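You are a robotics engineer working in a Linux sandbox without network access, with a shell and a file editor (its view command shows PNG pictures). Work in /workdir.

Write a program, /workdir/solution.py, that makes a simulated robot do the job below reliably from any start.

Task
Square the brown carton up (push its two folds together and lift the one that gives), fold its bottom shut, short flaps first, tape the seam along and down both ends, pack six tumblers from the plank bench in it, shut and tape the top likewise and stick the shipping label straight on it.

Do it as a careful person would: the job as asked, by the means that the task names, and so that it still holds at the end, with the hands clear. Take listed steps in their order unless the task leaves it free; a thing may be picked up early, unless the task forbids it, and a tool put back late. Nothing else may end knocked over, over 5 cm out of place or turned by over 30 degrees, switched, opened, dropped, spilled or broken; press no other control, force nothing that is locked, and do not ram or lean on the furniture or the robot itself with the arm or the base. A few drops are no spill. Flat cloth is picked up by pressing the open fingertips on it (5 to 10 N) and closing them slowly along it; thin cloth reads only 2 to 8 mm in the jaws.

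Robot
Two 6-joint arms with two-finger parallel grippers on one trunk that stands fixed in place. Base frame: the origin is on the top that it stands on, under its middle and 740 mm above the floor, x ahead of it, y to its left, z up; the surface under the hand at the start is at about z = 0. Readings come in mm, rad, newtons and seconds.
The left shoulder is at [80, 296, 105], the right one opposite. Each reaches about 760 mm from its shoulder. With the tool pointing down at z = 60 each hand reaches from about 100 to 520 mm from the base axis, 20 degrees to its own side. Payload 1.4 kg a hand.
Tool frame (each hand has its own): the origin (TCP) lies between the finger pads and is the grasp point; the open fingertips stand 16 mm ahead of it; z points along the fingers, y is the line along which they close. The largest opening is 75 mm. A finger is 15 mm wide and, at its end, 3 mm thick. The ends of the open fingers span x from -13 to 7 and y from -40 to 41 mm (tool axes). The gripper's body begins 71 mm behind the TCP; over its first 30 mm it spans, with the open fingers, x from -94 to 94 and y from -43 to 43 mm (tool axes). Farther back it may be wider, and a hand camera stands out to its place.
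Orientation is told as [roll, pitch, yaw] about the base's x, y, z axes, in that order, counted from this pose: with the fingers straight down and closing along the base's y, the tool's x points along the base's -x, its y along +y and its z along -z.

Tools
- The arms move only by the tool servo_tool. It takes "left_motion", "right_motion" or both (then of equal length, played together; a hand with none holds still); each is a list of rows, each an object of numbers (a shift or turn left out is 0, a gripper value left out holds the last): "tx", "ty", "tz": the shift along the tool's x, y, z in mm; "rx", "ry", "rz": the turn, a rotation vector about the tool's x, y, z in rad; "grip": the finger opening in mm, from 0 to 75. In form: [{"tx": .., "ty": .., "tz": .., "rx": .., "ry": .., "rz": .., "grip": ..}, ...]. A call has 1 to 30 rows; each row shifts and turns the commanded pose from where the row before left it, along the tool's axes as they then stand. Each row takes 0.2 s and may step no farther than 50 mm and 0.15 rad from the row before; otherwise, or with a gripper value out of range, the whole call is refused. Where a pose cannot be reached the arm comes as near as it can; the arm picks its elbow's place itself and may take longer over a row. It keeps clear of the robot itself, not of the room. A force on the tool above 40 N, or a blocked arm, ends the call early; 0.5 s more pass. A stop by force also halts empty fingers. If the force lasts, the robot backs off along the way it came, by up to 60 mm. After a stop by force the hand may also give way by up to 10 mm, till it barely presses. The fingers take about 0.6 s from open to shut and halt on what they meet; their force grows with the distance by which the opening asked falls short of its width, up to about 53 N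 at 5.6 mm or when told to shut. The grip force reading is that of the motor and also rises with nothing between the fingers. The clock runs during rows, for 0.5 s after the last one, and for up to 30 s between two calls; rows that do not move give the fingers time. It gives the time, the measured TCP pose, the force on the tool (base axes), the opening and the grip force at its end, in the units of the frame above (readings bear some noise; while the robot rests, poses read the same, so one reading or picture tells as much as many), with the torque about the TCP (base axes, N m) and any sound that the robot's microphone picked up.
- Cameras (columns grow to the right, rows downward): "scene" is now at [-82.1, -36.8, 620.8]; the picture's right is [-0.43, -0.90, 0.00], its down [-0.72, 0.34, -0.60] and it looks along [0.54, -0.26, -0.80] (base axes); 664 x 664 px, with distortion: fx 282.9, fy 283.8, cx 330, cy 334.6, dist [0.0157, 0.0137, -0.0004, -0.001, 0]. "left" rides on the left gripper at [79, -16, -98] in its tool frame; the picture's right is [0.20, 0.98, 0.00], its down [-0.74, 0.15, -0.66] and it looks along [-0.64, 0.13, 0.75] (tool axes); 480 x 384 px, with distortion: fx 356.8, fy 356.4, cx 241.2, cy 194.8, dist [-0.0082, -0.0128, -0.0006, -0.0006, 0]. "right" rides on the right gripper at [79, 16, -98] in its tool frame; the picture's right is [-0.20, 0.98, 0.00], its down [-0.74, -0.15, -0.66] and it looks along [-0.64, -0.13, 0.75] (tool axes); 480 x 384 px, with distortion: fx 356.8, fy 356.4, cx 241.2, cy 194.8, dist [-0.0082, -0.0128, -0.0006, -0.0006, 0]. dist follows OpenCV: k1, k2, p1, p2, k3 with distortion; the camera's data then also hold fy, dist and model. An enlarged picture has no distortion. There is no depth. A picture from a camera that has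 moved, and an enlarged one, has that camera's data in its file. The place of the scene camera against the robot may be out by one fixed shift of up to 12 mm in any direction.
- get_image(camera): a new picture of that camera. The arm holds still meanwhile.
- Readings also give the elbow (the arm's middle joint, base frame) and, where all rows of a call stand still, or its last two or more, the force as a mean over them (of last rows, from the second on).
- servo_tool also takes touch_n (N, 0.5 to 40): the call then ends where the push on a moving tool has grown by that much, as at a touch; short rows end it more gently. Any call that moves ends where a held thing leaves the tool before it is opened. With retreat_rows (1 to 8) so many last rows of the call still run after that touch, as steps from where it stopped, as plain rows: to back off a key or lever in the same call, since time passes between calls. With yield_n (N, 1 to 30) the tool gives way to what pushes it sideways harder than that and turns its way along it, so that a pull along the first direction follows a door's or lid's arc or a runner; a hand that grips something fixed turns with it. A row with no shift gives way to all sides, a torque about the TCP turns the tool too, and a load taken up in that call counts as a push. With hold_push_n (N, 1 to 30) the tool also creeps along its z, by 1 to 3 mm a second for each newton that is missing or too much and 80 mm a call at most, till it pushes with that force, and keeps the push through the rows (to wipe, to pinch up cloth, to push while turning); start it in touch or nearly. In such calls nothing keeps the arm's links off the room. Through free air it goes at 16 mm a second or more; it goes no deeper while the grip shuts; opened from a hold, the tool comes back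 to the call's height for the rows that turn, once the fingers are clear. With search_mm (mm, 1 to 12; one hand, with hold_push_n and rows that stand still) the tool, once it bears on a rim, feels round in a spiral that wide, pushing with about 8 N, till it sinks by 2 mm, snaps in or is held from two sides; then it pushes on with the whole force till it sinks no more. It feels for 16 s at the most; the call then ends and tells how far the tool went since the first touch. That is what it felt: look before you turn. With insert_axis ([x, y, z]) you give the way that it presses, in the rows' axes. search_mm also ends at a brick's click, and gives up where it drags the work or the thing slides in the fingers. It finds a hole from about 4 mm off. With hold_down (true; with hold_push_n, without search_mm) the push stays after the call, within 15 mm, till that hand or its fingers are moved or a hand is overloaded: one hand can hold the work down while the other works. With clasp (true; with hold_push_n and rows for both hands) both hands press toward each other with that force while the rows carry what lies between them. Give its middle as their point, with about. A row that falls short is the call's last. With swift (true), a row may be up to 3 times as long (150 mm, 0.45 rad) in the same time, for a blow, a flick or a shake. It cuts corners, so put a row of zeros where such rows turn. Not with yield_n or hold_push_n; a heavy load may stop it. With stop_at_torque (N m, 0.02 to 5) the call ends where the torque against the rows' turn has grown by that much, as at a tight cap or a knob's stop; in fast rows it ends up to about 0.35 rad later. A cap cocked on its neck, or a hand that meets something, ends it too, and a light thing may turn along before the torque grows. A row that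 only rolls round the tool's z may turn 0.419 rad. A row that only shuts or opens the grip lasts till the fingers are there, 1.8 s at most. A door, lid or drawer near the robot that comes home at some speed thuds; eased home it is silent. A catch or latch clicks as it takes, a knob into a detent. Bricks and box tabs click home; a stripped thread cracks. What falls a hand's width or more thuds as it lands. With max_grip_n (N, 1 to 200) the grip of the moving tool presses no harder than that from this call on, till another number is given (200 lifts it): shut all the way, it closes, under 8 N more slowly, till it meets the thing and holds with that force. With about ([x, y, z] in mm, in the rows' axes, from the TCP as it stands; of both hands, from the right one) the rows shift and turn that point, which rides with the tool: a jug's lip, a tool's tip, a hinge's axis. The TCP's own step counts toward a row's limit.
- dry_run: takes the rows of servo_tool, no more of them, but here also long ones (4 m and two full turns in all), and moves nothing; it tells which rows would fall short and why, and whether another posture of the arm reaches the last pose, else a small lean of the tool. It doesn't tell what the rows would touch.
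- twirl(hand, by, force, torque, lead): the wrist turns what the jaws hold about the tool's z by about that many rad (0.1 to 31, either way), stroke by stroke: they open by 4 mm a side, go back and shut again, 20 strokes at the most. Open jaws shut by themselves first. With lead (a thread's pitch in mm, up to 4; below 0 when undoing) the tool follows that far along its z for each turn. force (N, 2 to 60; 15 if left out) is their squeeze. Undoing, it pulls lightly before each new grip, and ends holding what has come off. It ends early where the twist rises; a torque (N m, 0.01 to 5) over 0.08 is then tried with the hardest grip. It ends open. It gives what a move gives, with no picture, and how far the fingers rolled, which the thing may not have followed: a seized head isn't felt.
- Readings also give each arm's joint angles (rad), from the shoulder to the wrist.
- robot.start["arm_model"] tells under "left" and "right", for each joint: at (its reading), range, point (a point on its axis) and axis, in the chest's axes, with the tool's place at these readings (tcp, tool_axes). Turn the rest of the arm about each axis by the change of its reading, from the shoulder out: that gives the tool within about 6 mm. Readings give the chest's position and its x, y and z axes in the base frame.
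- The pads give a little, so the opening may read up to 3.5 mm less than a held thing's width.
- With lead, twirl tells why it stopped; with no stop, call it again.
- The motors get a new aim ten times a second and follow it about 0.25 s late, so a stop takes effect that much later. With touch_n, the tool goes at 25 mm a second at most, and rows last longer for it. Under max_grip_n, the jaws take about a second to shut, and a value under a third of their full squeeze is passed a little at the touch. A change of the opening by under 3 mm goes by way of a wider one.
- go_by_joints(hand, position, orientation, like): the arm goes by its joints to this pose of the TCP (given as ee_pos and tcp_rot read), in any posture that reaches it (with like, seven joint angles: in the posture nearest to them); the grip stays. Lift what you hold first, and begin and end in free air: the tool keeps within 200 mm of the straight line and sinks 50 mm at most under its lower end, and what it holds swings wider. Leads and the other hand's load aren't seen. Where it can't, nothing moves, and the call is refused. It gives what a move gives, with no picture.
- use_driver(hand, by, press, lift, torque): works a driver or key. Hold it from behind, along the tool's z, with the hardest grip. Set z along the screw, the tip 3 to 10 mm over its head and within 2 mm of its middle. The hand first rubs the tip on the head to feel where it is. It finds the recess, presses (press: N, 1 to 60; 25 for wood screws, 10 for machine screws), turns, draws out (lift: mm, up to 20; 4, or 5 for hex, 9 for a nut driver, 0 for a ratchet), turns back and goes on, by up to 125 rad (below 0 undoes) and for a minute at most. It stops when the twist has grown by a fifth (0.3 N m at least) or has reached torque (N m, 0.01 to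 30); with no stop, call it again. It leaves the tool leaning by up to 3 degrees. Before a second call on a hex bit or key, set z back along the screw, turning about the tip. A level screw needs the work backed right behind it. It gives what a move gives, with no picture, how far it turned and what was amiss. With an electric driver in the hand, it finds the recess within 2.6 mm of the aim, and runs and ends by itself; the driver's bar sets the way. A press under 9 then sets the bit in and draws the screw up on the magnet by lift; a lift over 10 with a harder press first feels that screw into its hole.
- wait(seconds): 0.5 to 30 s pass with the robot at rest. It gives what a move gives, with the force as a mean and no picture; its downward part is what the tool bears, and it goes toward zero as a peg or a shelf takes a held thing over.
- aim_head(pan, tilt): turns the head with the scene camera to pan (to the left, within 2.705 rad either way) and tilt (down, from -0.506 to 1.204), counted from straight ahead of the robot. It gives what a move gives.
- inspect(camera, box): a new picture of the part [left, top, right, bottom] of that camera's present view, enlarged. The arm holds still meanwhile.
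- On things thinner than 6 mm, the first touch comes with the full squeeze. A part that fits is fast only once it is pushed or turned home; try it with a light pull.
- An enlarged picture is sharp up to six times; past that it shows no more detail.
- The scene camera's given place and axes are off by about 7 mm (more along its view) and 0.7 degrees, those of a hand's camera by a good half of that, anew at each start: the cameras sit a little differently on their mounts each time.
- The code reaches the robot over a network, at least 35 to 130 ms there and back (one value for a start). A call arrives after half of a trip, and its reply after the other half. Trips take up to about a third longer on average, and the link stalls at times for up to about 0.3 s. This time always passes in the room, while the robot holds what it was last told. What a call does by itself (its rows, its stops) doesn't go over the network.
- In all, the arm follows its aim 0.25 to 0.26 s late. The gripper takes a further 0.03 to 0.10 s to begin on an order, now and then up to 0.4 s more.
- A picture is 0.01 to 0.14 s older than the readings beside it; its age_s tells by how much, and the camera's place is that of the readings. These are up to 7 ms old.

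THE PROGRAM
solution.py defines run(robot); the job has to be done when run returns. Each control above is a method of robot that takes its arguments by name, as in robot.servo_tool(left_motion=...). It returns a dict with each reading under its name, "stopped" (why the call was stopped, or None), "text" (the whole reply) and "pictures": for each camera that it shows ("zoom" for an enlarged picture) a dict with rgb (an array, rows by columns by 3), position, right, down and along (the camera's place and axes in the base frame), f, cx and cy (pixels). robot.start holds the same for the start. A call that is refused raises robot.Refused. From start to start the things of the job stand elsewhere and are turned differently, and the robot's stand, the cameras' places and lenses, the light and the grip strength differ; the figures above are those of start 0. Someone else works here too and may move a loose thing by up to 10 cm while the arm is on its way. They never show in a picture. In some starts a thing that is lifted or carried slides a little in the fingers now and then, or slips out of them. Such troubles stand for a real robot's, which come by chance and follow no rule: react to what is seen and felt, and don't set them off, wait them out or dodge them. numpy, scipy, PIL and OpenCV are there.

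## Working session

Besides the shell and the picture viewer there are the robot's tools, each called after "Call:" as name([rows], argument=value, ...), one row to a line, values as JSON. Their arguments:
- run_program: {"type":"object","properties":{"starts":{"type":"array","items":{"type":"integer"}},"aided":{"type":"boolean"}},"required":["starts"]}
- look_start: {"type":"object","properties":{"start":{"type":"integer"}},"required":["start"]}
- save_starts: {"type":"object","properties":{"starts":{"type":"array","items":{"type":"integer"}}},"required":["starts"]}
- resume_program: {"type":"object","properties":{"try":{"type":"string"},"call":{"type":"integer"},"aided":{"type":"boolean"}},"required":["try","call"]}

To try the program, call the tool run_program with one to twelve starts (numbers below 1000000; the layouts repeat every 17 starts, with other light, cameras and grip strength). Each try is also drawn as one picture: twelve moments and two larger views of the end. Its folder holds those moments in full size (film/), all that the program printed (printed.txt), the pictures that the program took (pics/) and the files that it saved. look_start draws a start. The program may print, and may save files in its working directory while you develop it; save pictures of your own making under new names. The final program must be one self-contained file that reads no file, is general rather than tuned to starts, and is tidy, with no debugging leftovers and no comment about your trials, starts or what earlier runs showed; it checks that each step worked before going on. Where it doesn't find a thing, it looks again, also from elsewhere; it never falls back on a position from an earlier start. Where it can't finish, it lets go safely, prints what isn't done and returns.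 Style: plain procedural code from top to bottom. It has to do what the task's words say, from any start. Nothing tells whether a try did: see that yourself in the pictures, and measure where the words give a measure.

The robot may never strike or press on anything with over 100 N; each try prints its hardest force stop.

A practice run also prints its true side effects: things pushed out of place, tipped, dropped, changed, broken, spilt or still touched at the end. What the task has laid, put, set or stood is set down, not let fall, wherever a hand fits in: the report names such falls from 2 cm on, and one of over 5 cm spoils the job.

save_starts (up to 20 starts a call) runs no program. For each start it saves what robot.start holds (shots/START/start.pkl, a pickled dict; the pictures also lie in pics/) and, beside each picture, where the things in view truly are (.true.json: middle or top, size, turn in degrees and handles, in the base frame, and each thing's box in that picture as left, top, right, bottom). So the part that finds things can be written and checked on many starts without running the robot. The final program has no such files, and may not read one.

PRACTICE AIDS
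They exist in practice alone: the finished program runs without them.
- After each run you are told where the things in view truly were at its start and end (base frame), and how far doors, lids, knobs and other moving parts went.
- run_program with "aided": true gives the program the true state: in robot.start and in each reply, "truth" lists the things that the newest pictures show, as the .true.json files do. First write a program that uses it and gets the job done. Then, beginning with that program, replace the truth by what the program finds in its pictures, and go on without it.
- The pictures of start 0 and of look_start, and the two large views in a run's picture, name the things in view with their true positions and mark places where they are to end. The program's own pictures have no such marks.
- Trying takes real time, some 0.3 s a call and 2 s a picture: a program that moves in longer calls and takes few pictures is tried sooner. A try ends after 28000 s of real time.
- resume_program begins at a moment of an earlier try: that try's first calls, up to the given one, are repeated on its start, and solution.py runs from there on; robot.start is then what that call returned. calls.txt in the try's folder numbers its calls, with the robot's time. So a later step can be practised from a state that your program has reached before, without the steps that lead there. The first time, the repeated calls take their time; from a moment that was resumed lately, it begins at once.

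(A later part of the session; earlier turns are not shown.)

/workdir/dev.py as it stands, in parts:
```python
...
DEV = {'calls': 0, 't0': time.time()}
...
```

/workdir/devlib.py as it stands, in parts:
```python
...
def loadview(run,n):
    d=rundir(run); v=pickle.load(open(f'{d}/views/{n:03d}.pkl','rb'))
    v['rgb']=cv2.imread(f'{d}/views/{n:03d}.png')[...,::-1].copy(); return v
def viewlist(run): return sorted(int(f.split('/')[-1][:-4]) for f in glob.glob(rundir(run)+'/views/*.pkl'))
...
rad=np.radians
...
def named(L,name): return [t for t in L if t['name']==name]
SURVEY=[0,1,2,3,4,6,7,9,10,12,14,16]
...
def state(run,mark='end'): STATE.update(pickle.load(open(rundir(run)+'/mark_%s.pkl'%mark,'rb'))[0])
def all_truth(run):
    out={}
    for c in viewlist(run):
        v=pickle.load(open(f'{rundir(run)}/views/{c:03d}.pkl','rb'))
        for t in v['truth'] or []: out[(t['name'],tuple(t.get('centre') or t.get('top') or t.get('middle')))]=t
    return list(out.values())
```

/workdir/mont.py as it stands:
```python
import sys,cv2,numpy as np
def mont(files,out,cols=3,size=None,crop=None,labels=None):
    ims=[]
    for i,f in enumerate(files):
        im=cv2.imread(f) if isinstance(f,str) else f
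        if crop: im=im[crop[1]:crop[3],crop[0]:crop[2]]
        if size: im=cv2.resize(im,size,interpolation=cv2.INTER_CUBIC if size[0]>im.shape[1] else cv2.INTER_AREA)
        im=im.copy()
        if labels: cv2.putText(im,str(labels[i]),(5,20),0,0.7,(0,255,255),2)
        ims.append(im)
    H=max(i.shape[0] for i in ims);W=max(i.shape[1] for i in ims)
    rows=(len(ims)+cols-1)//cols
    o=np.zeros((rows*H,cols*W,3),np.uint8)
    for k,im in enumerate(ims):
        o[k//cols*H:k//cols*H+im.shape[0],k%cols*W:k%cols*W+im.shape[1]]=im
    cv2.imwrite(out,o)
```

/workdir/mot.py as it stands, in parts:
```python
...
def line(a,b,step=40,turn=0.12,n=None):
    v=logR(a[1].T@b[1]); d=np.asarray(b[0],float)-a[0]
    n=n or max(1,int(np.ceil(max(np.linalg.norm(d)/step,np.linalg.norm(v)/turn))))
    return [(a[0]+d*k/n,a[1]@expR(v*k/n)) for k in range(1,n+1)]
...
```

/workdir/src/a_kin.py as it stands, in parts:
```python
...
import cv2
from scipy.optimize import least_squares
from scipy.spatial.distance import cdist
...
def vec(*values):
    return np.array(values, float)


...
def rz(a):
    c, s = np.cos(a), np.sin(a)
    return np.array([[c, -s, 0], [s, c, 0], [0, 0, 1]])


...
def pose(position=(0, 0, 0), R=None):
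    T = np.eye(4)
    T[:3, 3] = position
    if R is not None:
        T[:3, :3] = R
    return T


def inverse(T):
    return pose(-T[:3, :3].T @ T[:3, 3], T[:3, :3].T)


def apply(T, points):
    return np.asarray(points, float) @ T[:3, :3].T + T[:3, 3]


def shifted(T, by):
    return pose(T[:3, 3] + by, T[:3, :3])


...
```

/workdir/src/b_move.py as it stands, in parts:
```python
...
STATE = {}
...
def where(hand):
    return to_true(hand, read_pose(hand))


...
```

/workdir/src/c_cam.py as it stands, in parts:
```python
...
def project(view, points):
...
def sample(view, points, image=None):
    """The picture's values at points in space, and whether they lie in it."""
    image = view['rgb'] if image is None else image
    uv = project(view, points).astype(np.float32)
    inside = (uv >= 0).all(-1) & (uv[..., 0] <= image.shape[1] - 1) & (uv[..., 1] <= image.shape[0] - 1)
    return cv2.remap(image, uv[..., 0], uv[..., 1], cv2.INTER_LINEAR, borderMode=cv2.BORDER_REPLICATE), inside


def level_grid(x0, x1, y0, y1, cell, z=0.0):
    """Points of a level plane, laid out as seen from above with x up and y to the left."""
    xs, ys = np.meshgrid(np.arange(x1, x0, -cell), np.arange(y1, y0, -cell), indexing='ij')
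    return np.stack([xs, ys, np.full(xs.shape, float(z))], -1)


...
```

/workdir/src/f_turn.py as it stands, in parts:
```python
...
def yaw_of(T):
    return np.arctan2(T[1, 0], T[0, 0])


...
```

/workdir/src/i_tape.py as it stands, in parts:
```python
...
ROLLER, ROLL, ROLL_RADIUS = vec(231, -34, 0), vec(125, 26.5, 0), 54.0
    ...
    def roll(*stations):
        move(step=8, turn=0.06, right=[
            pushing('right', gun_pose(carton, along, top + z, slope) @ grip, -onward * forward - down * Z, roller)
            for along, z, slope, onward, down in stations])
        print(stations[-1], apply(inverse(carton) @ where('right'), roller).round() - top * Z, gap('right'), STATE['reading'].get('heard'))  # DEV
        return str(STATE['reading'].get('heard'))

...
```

View /workdir/v/a.png

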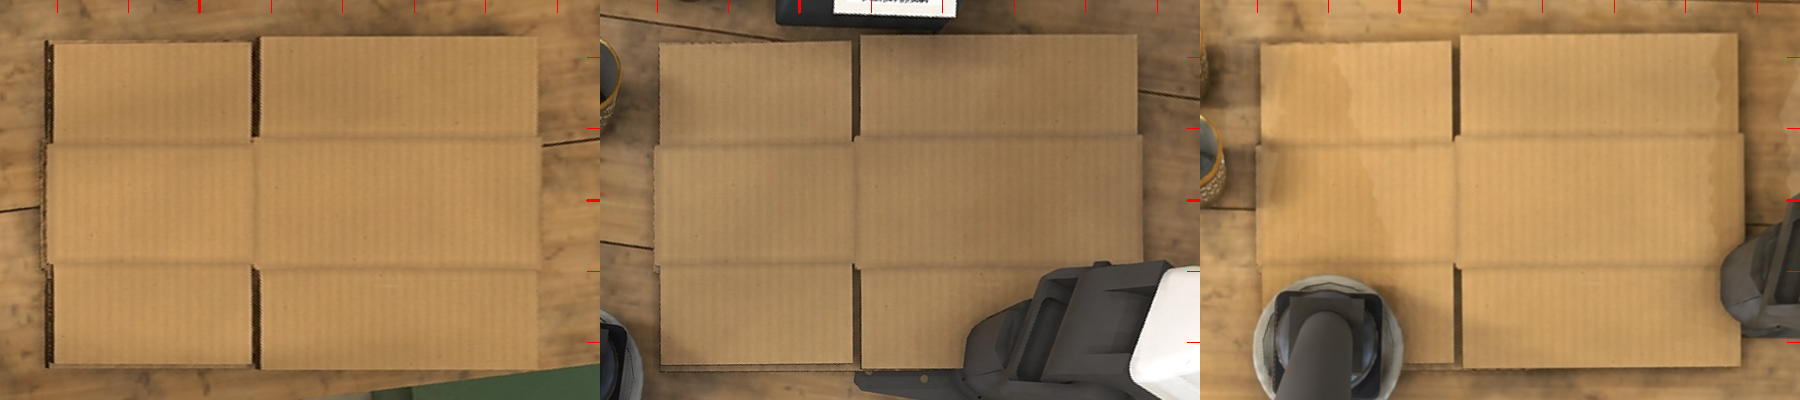

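```bash
cd /workdir; ex(){ echo "#### $1"; awk '/^def experiment/{p=1} p' runs/$1_start2/solution.py; }; ex 009; ex 020; ex 027; ex 028; ex 030; ex 035; ex 036
```

```text
#### 009
def experiment():
    restore('008_start2','cal2')
    for a,b in zip([(309,208),(212,179),(337,95),(184,84),(269,6),(186,9)],[(380,440),(300,440),(220,440),(380,360),(300,360),(380,280)]):
        relocate('left',a,b)
    swing(left=PARKED)
    look('scene'); print([t['centre'] for t in truth('tumbler')])
    mark('cleared')
    goto(right=pose([190,-190,100],down(0.07)))
    move(right=pose([190,-190,10],down(0.07)),step=15); show('right')
    move(right=pose([170,20,10],down(0.0)),step=15); show('right')
    move(right=pose([170,20,100],down(0.0)))
    swing(right=PARKED)
    look('scene'); angles()
    look_at([[50,200,0],[300,-250,0],[50,-250,0],[300,200,0]]); angles()
    mark('dragged')
#### 020
def experiment():
    restore('009_start2','dragged')
    RL=wedge(rad(-78),0.8,-1); RR=wedge(rad(90),0.35,1); F=(3,-25,16)
    x=192
    goto({'left':0,'right':50},left=tipped((x,156,60),RL),right=at((x,-198,60),RR,F))
    move(left=tipped((x,156,20),RL),right=at((x,-198,20),RR,F),step=15)
    zl=feel('left',-35*Z)[2]; zr=feel('right',-35*Z,y=-25)[2]
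    move(left=pushing('left',tipped((x,156,zl),RL),(0,0,-5)),right=at((x,-198,zr+2),RR,F),step=3)
    arc=lambda a,fy,fz,dz=0: pushing('right',at(vec(x,-48-140*np.cos(rad(a)),140*np.sin(rad(a))+dz),RR,F),(0,fy,fz),F)
    def go(*ap,step=8):
        move(right=[arc(*p) for p in ap],step=step); snap(); show('right')
    go((0,3,0,zr+2),(0,14,1,zr+2),(5,18,2))
    go((10,18,2,-2),(15,15,1,-4))
    go((20,12,1,-5),(30,10,0,-6),(45,8,0,-8))
    go((60,7,-1,-10),(75,6,-2,-10),(90,6,-4,-10),(100,4,-8,-10))
    move(left=shifted(aim('left'),vec(0,40,30))); move(left=shifted(aim('left'),vec(30,0,60))); swing(left=PARKED); snap()
    go((110,3,-8,-10),(120,2,-8,-10),(135,3,-12,-10))
    go((120,0,-4,-10),(105,0,-2,-10),(90,0,0,-5),(85,-2,2,20))
    swing(right=PARKED); snap()
#### 027
def experiment():
    restore('020_start2','end')
    carry(vec(180,40),rad(80),vec(190,-5),rad(90),104,74); snap()
    mark('carried')
    roll_over(vec(190,-5),vec(200,-5),Y,104,rect(116,74),np.pi/2)
    swing(left=PARKED,right=PARKED); snap(((100,150,0),(300,-150,0),(100,-150,230),(300,150,230),(100,150,230)))
    print(truth('carton'))
#### 028
def experiment():
    restore('027_start2','end')
    c=vec(196,-7,158); inw={h:-SIDE[h]*Y for h in SIDE}
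    def P(h,th,F=4,lift=0):
        T,f=flap_pose(c-102*inw[h],inw[h],th,55,np.interp(th,[0,90],[52,30]),F,lift); return pushing(h,T,f)
    print([round(room(h,P(h,t,0),hand_points(h,20))) for h in SIDE for t in (0,45,90,135)])
    goto({h:20 for h in SIDE},**{h:P(h,0,0,30) for h in SIDE})
    def go(*a):
        move(step=10,**{h:[P(h,*p) for p in a] for h in SIDE}); snap(BOX)
    arc=lambda a,b,F:[(t,F) for t in np.linspace(a,b,int(abs(b-a)/15)+2)]
    go((0,0,5),(15,1.5),(30,3),*arc(45,90,4)); show('left'); show('right')
    go(*arc(75,15,0))
    go((40,1),*arc(60,115,4)); show('left')
    go(*arc(100,40,0))
    go((60,1),*arc(80,135,4),(140,7)); show('left'); show('right')
    go(*arc(125,60,0))
#### 030
def experiment():
    restore('028_start2','end')
    move(**{h:shifted(aim(h),vec(0,SIDE[h]*40,50)) for h in SIDE}); swing(left=PARKED,right=PARKED)
    turn_by_flap(pose((195,-8,0),rz(rad(-89))),pose((200,-68,0)),234); snap(BOX)
    mark('turned')
    c=vec(200,-68,162); inw={h:-SIDE[h]*Y for h in SIDE}
    def P(h,th,F=4,lift=0):
        T,f=flap_pose(c-72*inw[h],inw[h],th,50,57,F,lift); return pushing(h,fingers_at(apply(T,TIP),rz(0.45*SIDE[h])@T[:3,:3]),f)
    print([round(room(h,P(h,t,0),hand_points(h,30))) for h in SIDE for t in (0,45,90)])
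    goto({h:0 for h in SIDE},**{h:shifted(P(h,0,0,20),50*Z) for h in SIDE})
    def go(*a):
        move(step=10,**{h:[P(h,*p) for p in a] for h in SIDE}); snap(BOX)
    arc=lambda a,b,F:[(t,F) for t in np.linspace(a,b,int(abs(b-a)/15)+2)]
    go((0,0,15),(0,0,5),(15,1.5),(30,3),*arc(45,90,4),(90,7)); show('left'); show('right')
    go(*arc(75,15,0),(0,0,15))
    mark('creased')
    goto(**{h:shifted(P(h,0,0,20),50*Z) for h in SIDE}); swing(left=PARKED,right=PARKED)
    take_gun()
    d=-X; H=164; c=vec(200,-68,0)
    K=lambda s,z,e,F=(0,0,0): gun_push(gun_on(c+s*d+z*Z,d,Z,e),F)
    q=true_joints('right',K(-150,H+10,90)); q1=q.copy(); q1[0]=-0.7
    swing(right=q1); swing(right=q); gshow(); snap(BOX)
    mark('ready')
#### 035
def experiment():
    restore('032_start2','near')
    d=-X; H=164; c=vec(208,-69,0)
    K=lambda s,z,e,F=(0,0,0): gun_push(gun_on(c+s*d+z*Z,d,Z,e),F)
    PL=lambda y,z,F=0,lean=0.1,x=-25: pushing('left',palm(c+vec(x,y,H+4+z),-Y,lean),(0,0,-F),(7,0,16+min(y,0)))
    def go(*ks,step=8):
        move(right=[K(*k) for k in ks],step=step,turn=0.06); gshow()
    move(left=PL(55,0,13,0.5,0),step=12); show('left')
    go((104,H+12,30,-4*Z))
    go((112,H+12,30,-2*Z),(126,H+8,30),(126,H-20,30))
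    go((116,H-20,30,-3*d))
    go((116,H-20,30,-6*d-1*Z)); snap(BOX)
    go((116,H-55,30,-6*d-1*Z)); snap(BOX)
    mark('down')
    go((116,H-55,20,-6*d-1*Z))
    go((116,H-20,20,-6*d))
    go((116,H-55,20,-6*d-1*Z)); snap(BOX)
    for e in (40,52):
        go((116,H-55,e,-4*d))
    go((135,H-55,50),(145,H+30,55))
    go((0,H+70,90),(-130,H+50,90),step=20); snap(BOX)
#### 036
def experiment():
    restore('035_start2','end')
    move(left=shifted(where('left'),vec(0,30,90))); swing(left=PARKED)
    q=true_joints('right',aim('right')); q[0]=-0.7; swing(right=q)
    G=pose((87,-527,29),rz(rad(15))); T=G@STATE['grip']
    goto(right=shifted(T,110*Z)); move(right=shifted(T,10*Z),step=15); move(right=shifted(T,-3*Z),step=5); show('right')
    STATE['load']['right']=(0,None); move(right=T,step=5); show('right')
    set_grip('right',65); move(right=shifted(T,90*Z)); swing(right=PARKED)
    snap(BOX); mark('taped')
    c0=vec(214,-78); c1=vec(200,-3)
    carry(c0,rad(92),c1,rad(90),74,116,opening=30,lean=0.6); snap(BOX)
    outline=np.array([(s*104,0,z) for s in (1,-1) for z in (-116,48)],float)
    roll_over(c1,c1,Y,74,outline,np.pi/2); snap(BOX)
    mark('half')
    roll_over(c1,c1,Y,74,outline@ry(np.pi/2).T,np.pi/2); snap(BOX)
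    swing(left=PARKED,right=PARKED); snap(BOX)
```

```bash
cd /workdir; ex(){ echo "#### $1"; awk '/^def experiment/{p=1} p' runs/$1_start2/solution.py; }; ex 038; ex 053; grep -v '^$' runs/020_start2/printed.txt | cut -c1-170 | head -40
```

```text
#### 038
def experiment():
    restore('037_start2','three')
    spots=[(378,433),(301,434),(217,434)]
    carton=pose((195,-5,0),rz(rad(-1)))
    for k,end in ((2,1),(1,-1),(0,0)):
        m,g=tumbler_grasp('left',spots[k],0,[k]); take_tumbler('left',k,g)
        m2,g=tumbler_grasp('left',(190,140),0,[k]); put_tumbler('left',k,g); park('left')
        look('scene'); print([t['centre'] for t in truth('tumbler')])
        m3,g=tumbler_grasp('right',(190,140),0,[k]); print('grasp',m,m2,m3)
        print(take_tumbler('right',k,g))
        pack_tumbler('right',carton,end); park('right')
    snap(BOX); print([t['centre'] for t in truth('tumbler')])
    mark('packed')
    def P(h,end,th,F=0,lift=0):
        th=rad(th); inw=-end*X; along=np.cos(th)*Z+np.sin(th)*inw; n=np.cos(th)*inw-np.sin(th)*Z
        p=vec(102*end,30*SIDE[h],90)+55*along-(3+lift)*n
        return pushing(h,well_path(h,carton,p[0],p[1]+3*SIDE[h],[p[2]+16])[0],F*carton[:3,:3]@n)
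    for h,end in (('left',1),('right',-1)):
        travel({h:0},**{h:well_path(h,carton,122*end,33*SIDE[h],[215])[0]})
        move(step=10,**{h:[P(h,end,*a) for a in ((0,0,17),(0,0,5),(15,1.5),(30,3),(45,4),(60,4),(75,4),(90,4),(105,4),(107,7))]}); show(h); snap(BOX)
        move(step=15,**{h:[P(h,end,*a) for a in ((90,),(75,),(60,),(45,),(35,))]+well_path(h,carton,80*end,33*SIDE[h],[215])})
        park(h); snap(BOX)
    mark('short')
    c=vec(195,-5,94); inw={h:-SIDE[h]*Y for h in SIDE}
    def P(h,th,F=4,lift=0):
        T,f=flap_pose(c-72*inw[h],inw[h],th,50,50,F,lift); return pushing(h,fingers_at(apply(T,TIP),rz(0.45*SIDE[h])@T[:3,:3]),f)
    travel({h:0 for h in SIDE},**{h:shifted(P(h,0,0,20),50*Z) for h in SIDE})
    def go(*a):
        move(step=10,**{h:[P(h,*p) for p in a] for h in SIDE}); snap(BOX)
    go((0,0,15),(0,0,5),(15,1.5),(30,4)); show('left')
    go((45,4),(60,4),(75,4),(90,4),(90,7)); show('left'); show('right')
#### 053
def experiment():
    restore('050_start2','ready')
    carton=C=STATE['C']; top=97
    grip, forward = STATE['gun grip'], carton[:3, 0]
    roller = apply(inverse(grip), ROLLER)
    _, across, beside = palm_spots(carton, top)
    off=[0]
    def roll(*stations):
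        for along,z,slope,onward,down in stations:
            move(step=8,turn=0.06,right=pushing('right',gun_pose(carton,along+off[0],top+z,slope)@grip,-onward*carton[:3,0]-down*Z,roller))
            G=inverse(carton)@where('right')@inverse(grip); p=apply(G,ROLLER)-top*Z
            print((along,z,slope,onward,down),p.round(1),STATE['reading'].get('heard') or '')
        return p
    def press(T, down, ahead=0, z=0, y=0):
        return pushing('left', shifted(T, z * Z+y*carton[:3,1]), ahead * forward - down * Z, (7, 0, 0 if T is across else 16))
    travel({'left': 50}, left=shifted(across, 75 * Z))
    move(step=10, left=[press(across, 1, z=45), press(across, 1,z=22,y=12), press(across, 1,z=10,y=14),press(across, 4,y=14), press(across, PALM_PUSH,y=14), press(across, PALM_PUSH, 2,y=14)]); snap(BOX)
    note_carton(carton, top)
    travel(right=gun_pose(carton, -128, top + 40, 88) @ grip); mark('above')
    roll((-128,-66,88,0,0),(-116,-66,88,0,0),(-116,-62,88,1.5,-0.5),(-116,-58,88,3,-1),(-116,-52,88,5.5,-1))
    roll(*[(-116,z,88,5.5,-0.5) for z in (-45,-38,-31,-22,-12,-4)])
    p=roll((-116,-4,88,1.5,0)); off[0]=115-p[0]; print('offset',off)
    roll((-116,8,88,1.5,-1),(-108,17,88,0.5,-1),(-92,17,88,0,0),(-92,12,88,0.5,3),(-88,12,88,0.5,5.5),(-70,12,88,0.5,5.5),(-48,12,88,0.5,5.5)); snap(BOX); off[0]=0
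    move(step=12, left=[press(across, 2,y=14), press(across, 0, z=20)])
    move(step=12, grips={'left': 10}, left=[press(beside, 0, z=25), press(beside, 4), press(beside, PALM_PUSH)]); mark('anchored')
    roll((-20,12,75,1,5),(-10,12,70,1,5))
    print('gap 32'); roll((-10,20,70,0,0),(22,20,60,0,0),(22,12,60,0,5),(35,12,55,1,5))
    print('low force'); roll((35,12,55,1,2.5),(60,12,45,1,2.5),(75,12,40,1,2.5),(75,12,40,1,5),(95,12,35,1,5))
    roll((102, 12, 30, 1, 4.5), (112, 12, 30, 1, 1), (126, 8, 30, 0, 0), (126, -11, 30, 0, 0))
    move(left=press(beside, PALM_PUSH, -2))
    roll((116, -11, 30, -3, 0), (116, -12, 30, -6, 0.5),*[(116,z,30,-6,0.7) for z in (-25,-33,-39,-45,-51,-57,-63)]); snap(BOX)
    roll(*[(116, -63, slope, -4, 0) for slope in (42, 52)],(135, -53, 50, 0, 0), (145, 30, 55, 0, 0))
    move(step=15, left=[press(beside, 2), press(beside, 0, z=60)]); park('left'); snap(BOX)
   STOP []
feel left [190.  156.1   7.4] True
   STOP []
feel right [ 191.2 -199.2    0.5] True
   C=([164,54,5.0],-89,2) Ft=0.1 I=([124,56,77.0],-89,None) K=178.0 Kb=0.0 Kt=0.0 L=2.0 Lb=0.0 Lt=0.0
 right p [ 198.7 -161.2   41.8] p-cmd [ -9.6 -36.5 -22.1] rot [-11.8   1.5  -0.9] F [  0.3 -10.9  -2.1] gap 50.8 4.1
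   C=([165,56,11.0],-89,5) Ft=0.1 I=([125,61,83.0],-89,None) K=178.0 Kb=0.0 Kt=0.0 L=2.0 Lb=0.0 Lt=0.0
 right p [ 199.7 -158.9   60.8] p-cmd [ -6.2 -31.1 -16.9] rot [-9.7  0.6 -0.6] F [ -2.6 -11.3  -2.2] gap 50.7 3.9
   C=([165,58,26.0],-89,14) Ft=0.1 I=([124,75,96.0],-89,None) K=178.0 Kb=2.2 Kt=0.0 L=2.0 Lb=0.0 Lt=0.0
 right p [ 197.6 -146.8  109.5] p-cmd [ -4.  -39.5 -16.1] rot [-11.5  -0.2  -0.2] F [  0.7 -11.5   0.2] gap 50.8 4.8
   C=([167,54,3.0],-88,1) Ft=0.9 I=([127,52,75.0],-88,None) K=75.4 Kt=0.0 L=104.6 Lt=-1.3 R=104.6 Rt=-0.0
 right p [197.    1.5 148.8] p-cmd [-0.8  1.4 10. ] rot [ 1.7 -0.5  0.2] F [ 0.3 -2.4  4.7] gap 50.5 1.3
   STOP ["left hand out of reach, approached as far as the arm can: row 1 (row 1: the arm would meet the robot's body; short by 17.0 mm and 0.017 rad)"]
   C=([175,53,2.0],-95,0) Ft=0.9 I=([136,56,74.0],-95,None) K=73.6 Kb=1.4 Kt=0.0 R=106.4 Rb=-1.4 Rt=-0.0
   C=([180,45,3.0],-99,2) Ft=2.3 I=([144,51,77.0],-99,None) K=45.0 Kb=-1.9 Kt=0.0 R=135.0 Rb=-1.3 Rt=-0.0
 right p [205.4  47.1 113.2] p-cmd [ 10.2 -16.2  30.7] rot [ 0.7 -2.  -0.9] F [  1.8 -12.4  13.1] gap 49.9 0.1
   Ft=1.3 I=([142,54,74.0],-100,None) K=95.8 Kb=-1.3 Kt=0.0 L=84.2 Lt=0.8 R=84.2 Rb=-1.3
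 right p [194.7 -45.8 181.8] p-cmd [ 1.6  1.4 -2.8] rot [-0.5 -0.1  0.1] F [1.4 3.3 1.1] gap 50.0 0.0
   I=([142,54,74.0],-100,None) K=95.9 Kb=-1.3 Kt=0.0 L=84.1 Lb=1.4 Lt=0.8 Rt=-0.0
MARK end call 123 clock 220.7 real 51
```

```bash
cd /workdir; cat > src/e_see.py <<'E'


# ---------------------------------------------------------------- finding things

GLASS_RADIUS, GLASS_HEIGHT = 24.5, 58.0
LABEL_HEIGHT, FLAT_TOP = 75.0, 11.0


def tones(view):
    """Lightness, warmth (1 on the bench, near 0 on what is grey) and redness beyond the bench's, for each pixel."""
    if 'tones' not in view:
        r, g, b = np.log(cv2.GaussianBlur(view['rgb'].astype(np.float32), (0, 0), 0.7) + 10).transpose(2, 0, 1)
        warmth, redness = STATE['bench hue'][view['name']]
        view['tones'] = np.dstack([(r + g + b) / 3, 1 + (r - b - warmth) / 0.58, r - g - redness]).astype(np.float32)
    return view['tones']


def bench_hue(views):
    """The bench's own tint in one camera."""
    grid = level_grid(60, 400, -250, 250, 8)
    r, g, b = np.log(np.vstack([values[inside] for values, inside in (sample(view, grid) for view in views)]) + 10.0).T
    wood = r - b > np.quantile(r - b, 0.3)
    return float(np.median((r - b)[wood])), float(np.median((r - g)[wood]))


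def seen_from_above(view, area, cell, z):
    """A grid on a level plane over the area (x0, x1, y0, y1), the picture's three tones on it, and what it shows of it."""
    grid = level_grid(*area, cell, z)
    values, inside = sample(view, grid, tones(view))
    return grid, *np.ascontiguousarray(values.transpose(2, 0, 1)), inside


def patch(x0, x1, y0, y1, cell=2.0):
    return level_grid(x0, x1, y0, y1, cell).reshape(-1, 3)


def disc(inner, outer, centre=(0, 0, 0)):
    points = patch(-outer, outer, -outer, outer, 1.0)
    radii = np.linalg.norm(points, axis=1)
    return points[(radii >= inner) & (radii <= outer)] + centre


def mean_under(image, points, cell, yaw=0.0):
    """For each place of a top view, the image's mean under these points when they are turned by yaw and laid there."""
    at = np.rint(-(points @ rz(yaw).T)[:, :2] / cell).astype(int)
    half = np.abs(at).max()
    kernel = np.zeros((2 * half + 1, 2 * half + 1), np.float32)
    np.add.at(kernel, (at[:, 0] + half, at[:, 1] + half), 1 / len(points))
    return cv2.filter2D(image.astype(np.float32), -1, kernel, borderType=cv2.BORDER_CONSTANT)


def peaks(score, count, apart_cells):
    score, found = score.copy(), []
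    for _ in range(count):
        row, column = np.unravel_index(score.argmax(), score.shape)
        found.append((row, column))
        cv2.circle(score, (int(column), int(row)), int(apart_cells), -9, -1)
    return found


def match_shape(grid, parts, step, count):
    """The likeliest poses of a flat shape, with their scores. Its parts are pairs of a top view and points on it."""
    cell, yaws = grid[0, 0, 0] - grid[1, 0, 0], np.radians(np.arange(-180, 180, step))
    scores = np.array([sum(mean_under(image, points, cell, yaw) for image, points in parts) for yaw in yaws])
    best, turn = scores.max(0), yaws[scores.argmax(0)]
    return [(best[at], pose((*grid[at][:2], 0), rz(turn[at]))) for at in peaks(best, count, 40 / cell)]


def box_around(centre, half, height):
    return [vec(centre[0] + a * half, centre[1] + b * half, z) for a in (1, -1) for b in (1, -1) for z in (0, height)]


def tumblers_in(view, area, rim=GLASS_HEIGHT, hidden=3):
    """Places of gold rims round a grey inside, the clearest first. So many twelfths of a rim may be hidden."""
    x0, x1, y0, y1 = area
    grid, light, warmth, _, inside = seen_from_above(view, (x0 - 30, x1 + 30, y0 - 30, y1 + 30), 1.0, rim)
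    gold = np.where(inside, np.minimum(warmth, 1.3) + 0.5 * light, 0)
    ring, within = disc(22, 24), disc(15, 19)
    contrast = np.sort([mean_under(gold, ring[ring @ rz(a)[:, 0] > 22], 1) - mean_under(gold, within[
        within @ rz(a)[:, 0] > 0.96 * np.linalg.norm(within, axis=1)], 1) for a in np.arange(12) * np.pi / 6], axis=0)
    score = np.minimum(contrast[hidden:hidden + 4], 1).mean(0) * (mean_under((warmth < 0.75) & inside, disc(0, 18), 1) > 0.55)
    found = []
    for at in peaks(score, 6, 35):
        if score[at] > 0.3:
            near = np.maximum(score - 0.8 * score[at], 0) * (np.linalg.norm(grid - grid[at], axis=2) < 5)
            found.append(np.tensordot(near, grid[..., :2], 2) / near.sum())
            DEV_SCORES.append(score[at])  # DEV
    return found


# ---------------------------------------------------------------- fitting edges

def pieces_of(lines, length=20.0):
    """Straight lines cut into short pieces: an array of their end points."""
    pieces = []
    for a, b in np.asarray(lines, float):
        cuts = np.linspace(a, b, 1 + max(1, round(np.linalg.norm(b - a) / length)))
        pieces += zip(cuts, cuts[1:])
    return np.array(pieces)


def loop(corners):
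    return list(zip(corners, np.roll(corners, -1, 0)))


def rectangle(x0, x1, y0, y1, z):
    return np.array([(x0, y0, z), (x1, y0, z), (x1, y1, z), (x0, y1, z)], float)


def card_colour(view):
    """Where the picture shows card, tape or wood, well away from the robot and whatever else is grey."""
    if 'card' not in view:
        light, warmth, _ = tones(view).transpose(2, 0, 1)
        grey = cv2.morphologyEx((warmth < 0.55).astype(np.uint8), cv2.MORPH_OPEN, np.ones((7, 7), np.uint8))
        view['card'] = 1 - cv2.dilate(grey, np.ones((9, 9), np.uint8))
    return view['card']


def edge_profiles(view, pieces, reach, blur, on_card):
    """For each piece, how much of an edge runs beside it at each half millimetre to either side (0 to 1), where the
    picture can tell, and the step in pixels across it."""
    ends = project(view, pieces)
    along = ends[:, 1] - ends[:, 0]
    scale = 0.5 * view['K'][0, 0] / np.linalg.norm(pieces.mean(1) - view['T'][:3, 3], axis=1)
    across = along[:, ::-1] * [1, -1] * (scale / (np.linalg.norm(along, axis=1) + 1e-6))[:, None]
    offsets = np.arange(-2 * reach, 2 * reach + 1)
    uv = (ends[:, None, None, 0] + np.linspace(0.1, 0.9, 7)[:, None, None] * along[:, None, None]
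          + offsets[:, None] * across[:, None, None]).astype(np.float32).reshape(-1, len(offsets), 2)
    usable = card_colour(view) if on_card else np.ones(view['rgb'].shape[:2], np.uint8)
    usable = cv2.remap(usable, uv, None, cv2.INTER_NEAREST).reshape(len(pieces), 7, -1).min(1)
    values = cv2.remap(tones(view), uv, None, cv2.INTER_LINEAR, borderMode=cv2.BORDER_REPLICATE)
    slope = gaussian_filter1d(values.reshape(len(pieces), 7, -1, 3), 2 * blur, axis=2, order=1) * 5 * blur
    strength = np.linalg.norm(np.median(slope, 1) * [1, 0.5, 0], axis=2)
    return usable * strength ** 2 / (strength ** 2 + 0.07 ** 2), usable, across


def fit_edges(view, pieces_at, frame, reach=25, turn=0.16, on_card=True):
    """Slides and turns a thing on the bench till its edges lie on the picture's. pieces_at gives the edges in sight for
    a pose. Gives the pose and the share of them that the picture bears out."""
    for span, swing_by, blur in ((reach, turn, 1.6), (5, 0, 1.0), (2.5, 0, 0.7)):
        best = (-1, None)
        shifts = np.linspace(-span, span, 2 * max(7, round(span / 1.6)) + 1)
        tries = np.stack(np.meshgrid(shifts, shifts, np.linspace(-1, 1, 9) * min(0.04, span / 150)), -1).reshape(-1, 3)
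        for yaw in np.arange(-round(swing_by / 0.08), round(swing_by / 0.08) + 1) * 0.08:
            start = frame @ pose(R=rz(yaw))
            pieces = pieces_at(start)
            width = int(1.5 * span + 12)
            profiles, _, across = edge_profiles(view, pieces, width, blur, on_card)
            middle = pieces.mean(1)
            moves = [X, Y, np.cross(Z, middle - start[:3, 3]) / 100]
            gains = np.array([((project(view, middle + d) - project(view, middle)) * across).sum(1) for d in moves])
            places = 2 * width + (tries * [1, 1, 100]) @ (gains / (across ** 2).sum(1))
            low = np.clip(places.astype(int), 0, 4 * width - 1)
            share, index = np.clip(places - low, 0, 1), np.arange(len(pieces))
            scores = (profiles[index, low] * (1 - share) + profiles[index, low + 1] * share).mean(1)
            dx, dy, twist = tries[scores.argmax()]
            best = max(best, (scores.max(), shifted(start @ pose(R=rz(twist)), (dx, dy, 0))), key=lambda option: option[0])
        frame = best[1]
    return frame, edge_support(view, pieces_at(frame), on_card)


def edge_support(view, pieces, on_card=True):
    """The share of these edges, as far as the picture can tell, that it shows within 2 mm."""
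    profiles, usable, _ = edge_profiles(view, pieces, 6, 0.8, on_card)
    return profiles[:, 8:17].max(1).sum() / max(usable[:, 8:17].max(1).sum(), 0.35 * len(pieces))


# ---------------------------------------------------------------- the things on the bench

WHOLE_BENCH = (-120, 900, -1000, 600)
FLAT_EDGES = pieces_of([((x, s * 48, FLAT_TOP), (x, s * 112, FLAT_TOP)) for s in (1, -1) for x in (-169, -33, -27.5, 167)]
                       + [((x, -44, 9), (x, 44, 9)) for x in (-172, 171)]
                       + [((a, s * y, FLAT_TOP), (b, s * y, FLAT_TOP)) for s in (1, -1)
                          for a, b, y in ((-166, -35, 112.5), (-25, 165, 116))])
LABEL_EDGES = pieces_of(loop(rectangle(-50, 50, -38, 38, LABEL_HEIGHT)))


def flat_carton_guesses(view):
    """The flat carton shows as a smooth brown sheet with two dark slots. Its x runs from the short panel to the long."""
    grid, light, warmth, redness, inside = seen_from_above(view, WHOLE_BENCH, 3.0, FLAT_TOP)
    brown = inside & (np.abs(warmth - 1) < 0.3)
    slots = np.minimum(cv2.morphologyEx(light, cv2.MORPH_BLACKHAT, np.ones((5, 5), np.uint8)), 0.35) / 0.35
    rough = np.abs(cv2.GaussianBlur(light, (0, 0), 1.2) - cv2.GaussianBlur(light, (0, 0), 4))
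    smooth = np.where(brown, 1 - np.minimum(rough / 0.03, 1), 0)
    return match_shape(grid, [(cv2.dilate(slots * inside, np.ones((2, 2))), np.vstack([patch(-31, -29, 50, 110), patch(-31, -29, -110, -50)])),
                              (2 * smooth, np.vstack([patch(-160, -45, -105, 105, 4), patch(-15, 160, -105, 105, 4)]))], 4, 3)


def label_guesses(view):
    """The label shows white on the dark feeder. Its x runs into the feeder."""
    grid, light, warmth, _, inside = seen_from_above(view, WHOLE_BENCH, 4.0, LABEL_HEIGHT)
    level = np.median(light[inside & (np.abs(warmth - 1) < 0.15)])
    white, dark = (inside & (warmth < 0.6) & (s * (light - level) > 0.15) for s in (1, -1))
    around = np.vstack([patch(58, 86, -54, 54), patch(-20, 58, 44, 56), patch(-20, 58, -56, -44)])
    return match_shape(grid, [(white, patch(-46, 46, -34, 34)), (dark, around)], 8, 2)


def red_parts(view):
    return tones(view)[..., 2] > 0.55


def gun_guesses(view):
    """The gun shows by its red handle and hub."""
    grid, _, _, redness, inside = seen_from_above(view, WHOLE_BENCH, 4.0, 46)
    red = inside & (redness > 0.55)
    return match_shape(grid, [(red, patch(-60, 50, -10, 10)), (red, disc(0, 32, ROLL)), (-0.5 * red, disc(46, 54, ROLL))], 6, 2)
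E
sed -i 's/^from scipy.optimize import least_squares/from scipy.ndimage import gaussian_filter1d\nfrom scipy.optimize import least_squares/' src/a_kin.py
sed -i 's/^GLASS_RADIUS, GLASS_HEIGHT, GLASS_GRIP = .*/GLASS_GRIP = 49.0/' src/g_tumbler.py
cat >> devlib.py <<'E'
DEV_SCORES=[]
def survey(n):
    r='059_start%d'%n; state(r); V={c:loadview(r,c) for c in viewlist(r) if c>50 or c<9}
    for c,v in V.items():
        if c<9: v['T']=v['T']@STATE['scene_fix']
    STATE['bench hue']={'scene':bench_hue([V[51]])}
    return V,all_truth(r)
def err(T,t,dyaw=0,local=(0,0,0)):
    C=pose((*t['centre'][:2],0),rz(rad(t['yaw']+dyaw)))@pose(local); E=inverse(C)@T
    return np.round([E[0,3],E[1,3],np.degrees(yaw_of(E))],1)
def draw(view,pieces,col=(255,0,0)):
    im=view.setdefault('drawn',view['rgb'].copy())
    for a,b in project(view,pieces): cv2.line(im,tuple(np.int32(a*8)),tuple(np.int32(b*8)),col,1,cv2.LINE_AA,3)
    return im[...,::-1]
E
cat > t.py <<'E'
from devlib import *
import time
for n in SURVEY:
    V,L=survey(n); t0=time.time(); o=V[51]
    g=flat_carton_guesses(o); c=named(L,'brown carton')[0]
    T,s=fit_edges(V[52],lambda F:apply(F,FLAT_EDGES),g[0][1])
    print(n,'flat',np.round([a for a,_ in g],2),err(g[0][1],c,0,(70,0,0)),err(T,c,0,(70,0,0)),round(s,2),end=' | ')
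    g=label_guesses(o); c=named(L,'shipping label')[0]
    z=V[max(V)-1]
    T,s=fit_edges(z,lambda F:apply(F,LABEL_EDGES),g[0][1],12,0.16,False)
    print('label',np.round([a for a,_ in g],2),err(g[0][1],c,90),err(T,c,90),round(s,2),end=' | ')
    g=[gun_guesses(v) for v in (o,V[min(V)])]
    print('gun',[(round(float(x[0][0]),2),x[0][1][:2,3].round(),round(np.degrees(yaw_of(x[0][1])))) for x in g],round(time.time()-t0,1))
E
python3 t.py | sed 's/array//g'
```

```text
0 flat [2.14 1.96 1.62] [-1.8 -3.5  0. ] [-1.5  2.   0. ] 0.93 | label [1.95 1.9 ] [ 2.8 -0.2  2. ] [  2.1 -17.5   3.3] 0.65 | gun [(1.99, ([ 572., -696.]), 30), (1.34, ([ 576., -696.]), 30)] 11.6
1 flat [1.97 1.9  1.48] [ 1.  -0.5  0. ] [ 1.7 -1.2  0.6] 0.95 | label [1.94 1.75] [-8.1 -1.4 -4. ] [-18.  -27.2 -18.3] 0.0 | gun [(1.83, ([ 176., -436.]), 0), (1.99, ([ 172., -436.]), 0)] 10.7
2 flat [2.09 1.98 1.59] [-1.4 -7.8  2. ] [-0.3 -3.2  0.9] 0.92 | label [1.92 1.76] [-0.1  3.  -2. ] [-18.9 -17.2 -16.3] 0.0 | gun [(1.22, ([  80., -516.]), 6), (1.66, ([  92., -520.]), 12)] 11.3
3 flat [2.06 1.87 1.49] [ 1.4 -2.1  1. ] [ 1.3 -0.8  0.2] 0.9 | label [1.96 1.96] [-4.2 -1.4 -1. ] [-0.5  0.2  0.1] 0.99 | gun [(1.99, ([ 476., -664.]), 30), (1.6, ([ 472., -660.]), 30)] 10.8
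4 flat [2.23 2.05 1.77] [-1.4 -6.4  1. ] [-2.7 -3.9 -0.4] 0.92 | label [1.96 1.75] [-1.4  0.  -1. ] [-2.5  2.2 -0.4] 0.99 | gun [(1.99, ([ 540., -736.]), 30), (1.42, ([ 548., -744.]), 36)] 10.3
6 flat [2.17 1.95 1.72] [-1.9 -1.7  1. ] [-1.1 -1.8 -0.7] 0.91 | label [1.95 1.91] [-5.7 -2.8  3. ] [ -2.7 -19.5  -1.4] 0.78 | gun [(2.0, ([ 556., -592.]), 30), (2.0, ([ 556., -592.]), 30)] 10.5
7 flat [2.23 2.05 1.74] [-0.7 -7.2  0. ] [-1.5 -2.   0. ] 0.88 | label [1.95 1.92] [-2.1 -2.1 -1. ] [-2.7  0.6 -0.4] 0.99 | gun [(1.99, ([ 608., -800.]), 24), (1.64, ([ 608., -796.]), 24)] 10.2
9 flat [2.   1.96 1.55] [-1.9 -3.8 -1. ] [-0.4  0.4  0.4] 0.96 | label [1.95 1.68] [-0.3 -2.   3. ] [-22.6 -18.2 -11.3] 0.0 | gun [(1.26, ([ 112., -436.]), -6), (1.54, ([ 112., -436.]), -6)] 10.2
10 flat [1.96 1.85 1.62] [ 0.6 -7.9  2. ] [ 0.6 -1.6  0.3] 0.92 | label [1.94 1.78] [-5.1 -0.5 -2. ] [-1.2 -0.1 -0.2] 1.0 | gun [(1.43, ([ 140., -488.]), -18), (1.95, ([ 140., -500.]), -12)] 10.0
12 flat [2.24 2.05 1.6 ] [-2.9 -2.9  2. ] [-3.3  1.4  0.3] 0.91 | label [1.95 1.82] [3.8 1.2 4. ] [ 0.5  4.1 -0. ] 0.99 | gun [(2.0, ([ 604., -772.]), 18), (1.62, ([ 604., -772.]), 18)] 9.7
14 flat [2.21 2.02 1.77] [ 0.7 -4.2  1. ] [-0.  -0.1  0.1] 0.91 | label [1.96 1.92] [-1.4  0.  -1. ] [1.3 1.1 0.1] 0.99 | gun [(1.99, ([ 548., -736.]), 30), (1.29, ([ 556., -744.]), 36)] 10.1
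16 flat [2.18 2.   1.77] [-3.5 -0.   1. ] [-5.1 -0.6 -0.1] 0.92 | label [1.96 1.76] [-1.4  5.7 -1. ] [-0.9  4.  -0.4] 0.99 | gun [(1.99, ([ 540., -732.]), 30), (1.58, ([ 540., -732.]), 30)] 9.3
```

```bash
cd /workdir; cat > t.py <<'E'
from devlib import *
ims=[]
for n in (1,2,9,10):
    V,L=survey(n); t=named(L,'red tape gun')[0]; G=pose(t['handles'][0],rz(rad(t['yaw'])))
    v=V[max(V)-2]
    lines=loop(rectangle(-64,55,-11,11,16))+loop(rectangle(-64,55,-11,11,-16))+loop(np.array([ROLL+(38*np.cos(a),38*np.sin(a),25) for a in np.arange(24)*np.pi/12]))
    ims.append(draw(v,apply(G,np.array(lines)),(0,255,255)))
r='059_start10'; V,L=survey(10); ims.append((red_parts(V[max(V)-2])[...,None]*np.uint8([255,255,255])))
v=V[3+2]; g=level_grid(120,380,-80,180,0.39,58); ims.append(cv2.resize(sample(v,g)[0][...,::-1],(664,664)))
cv2.imwrite('v/a.png',np.vstack([np.hstack(ims[:3]),np.hstack(ims[3:])]))
E
python3 t.py
```

```text
(no output)
```

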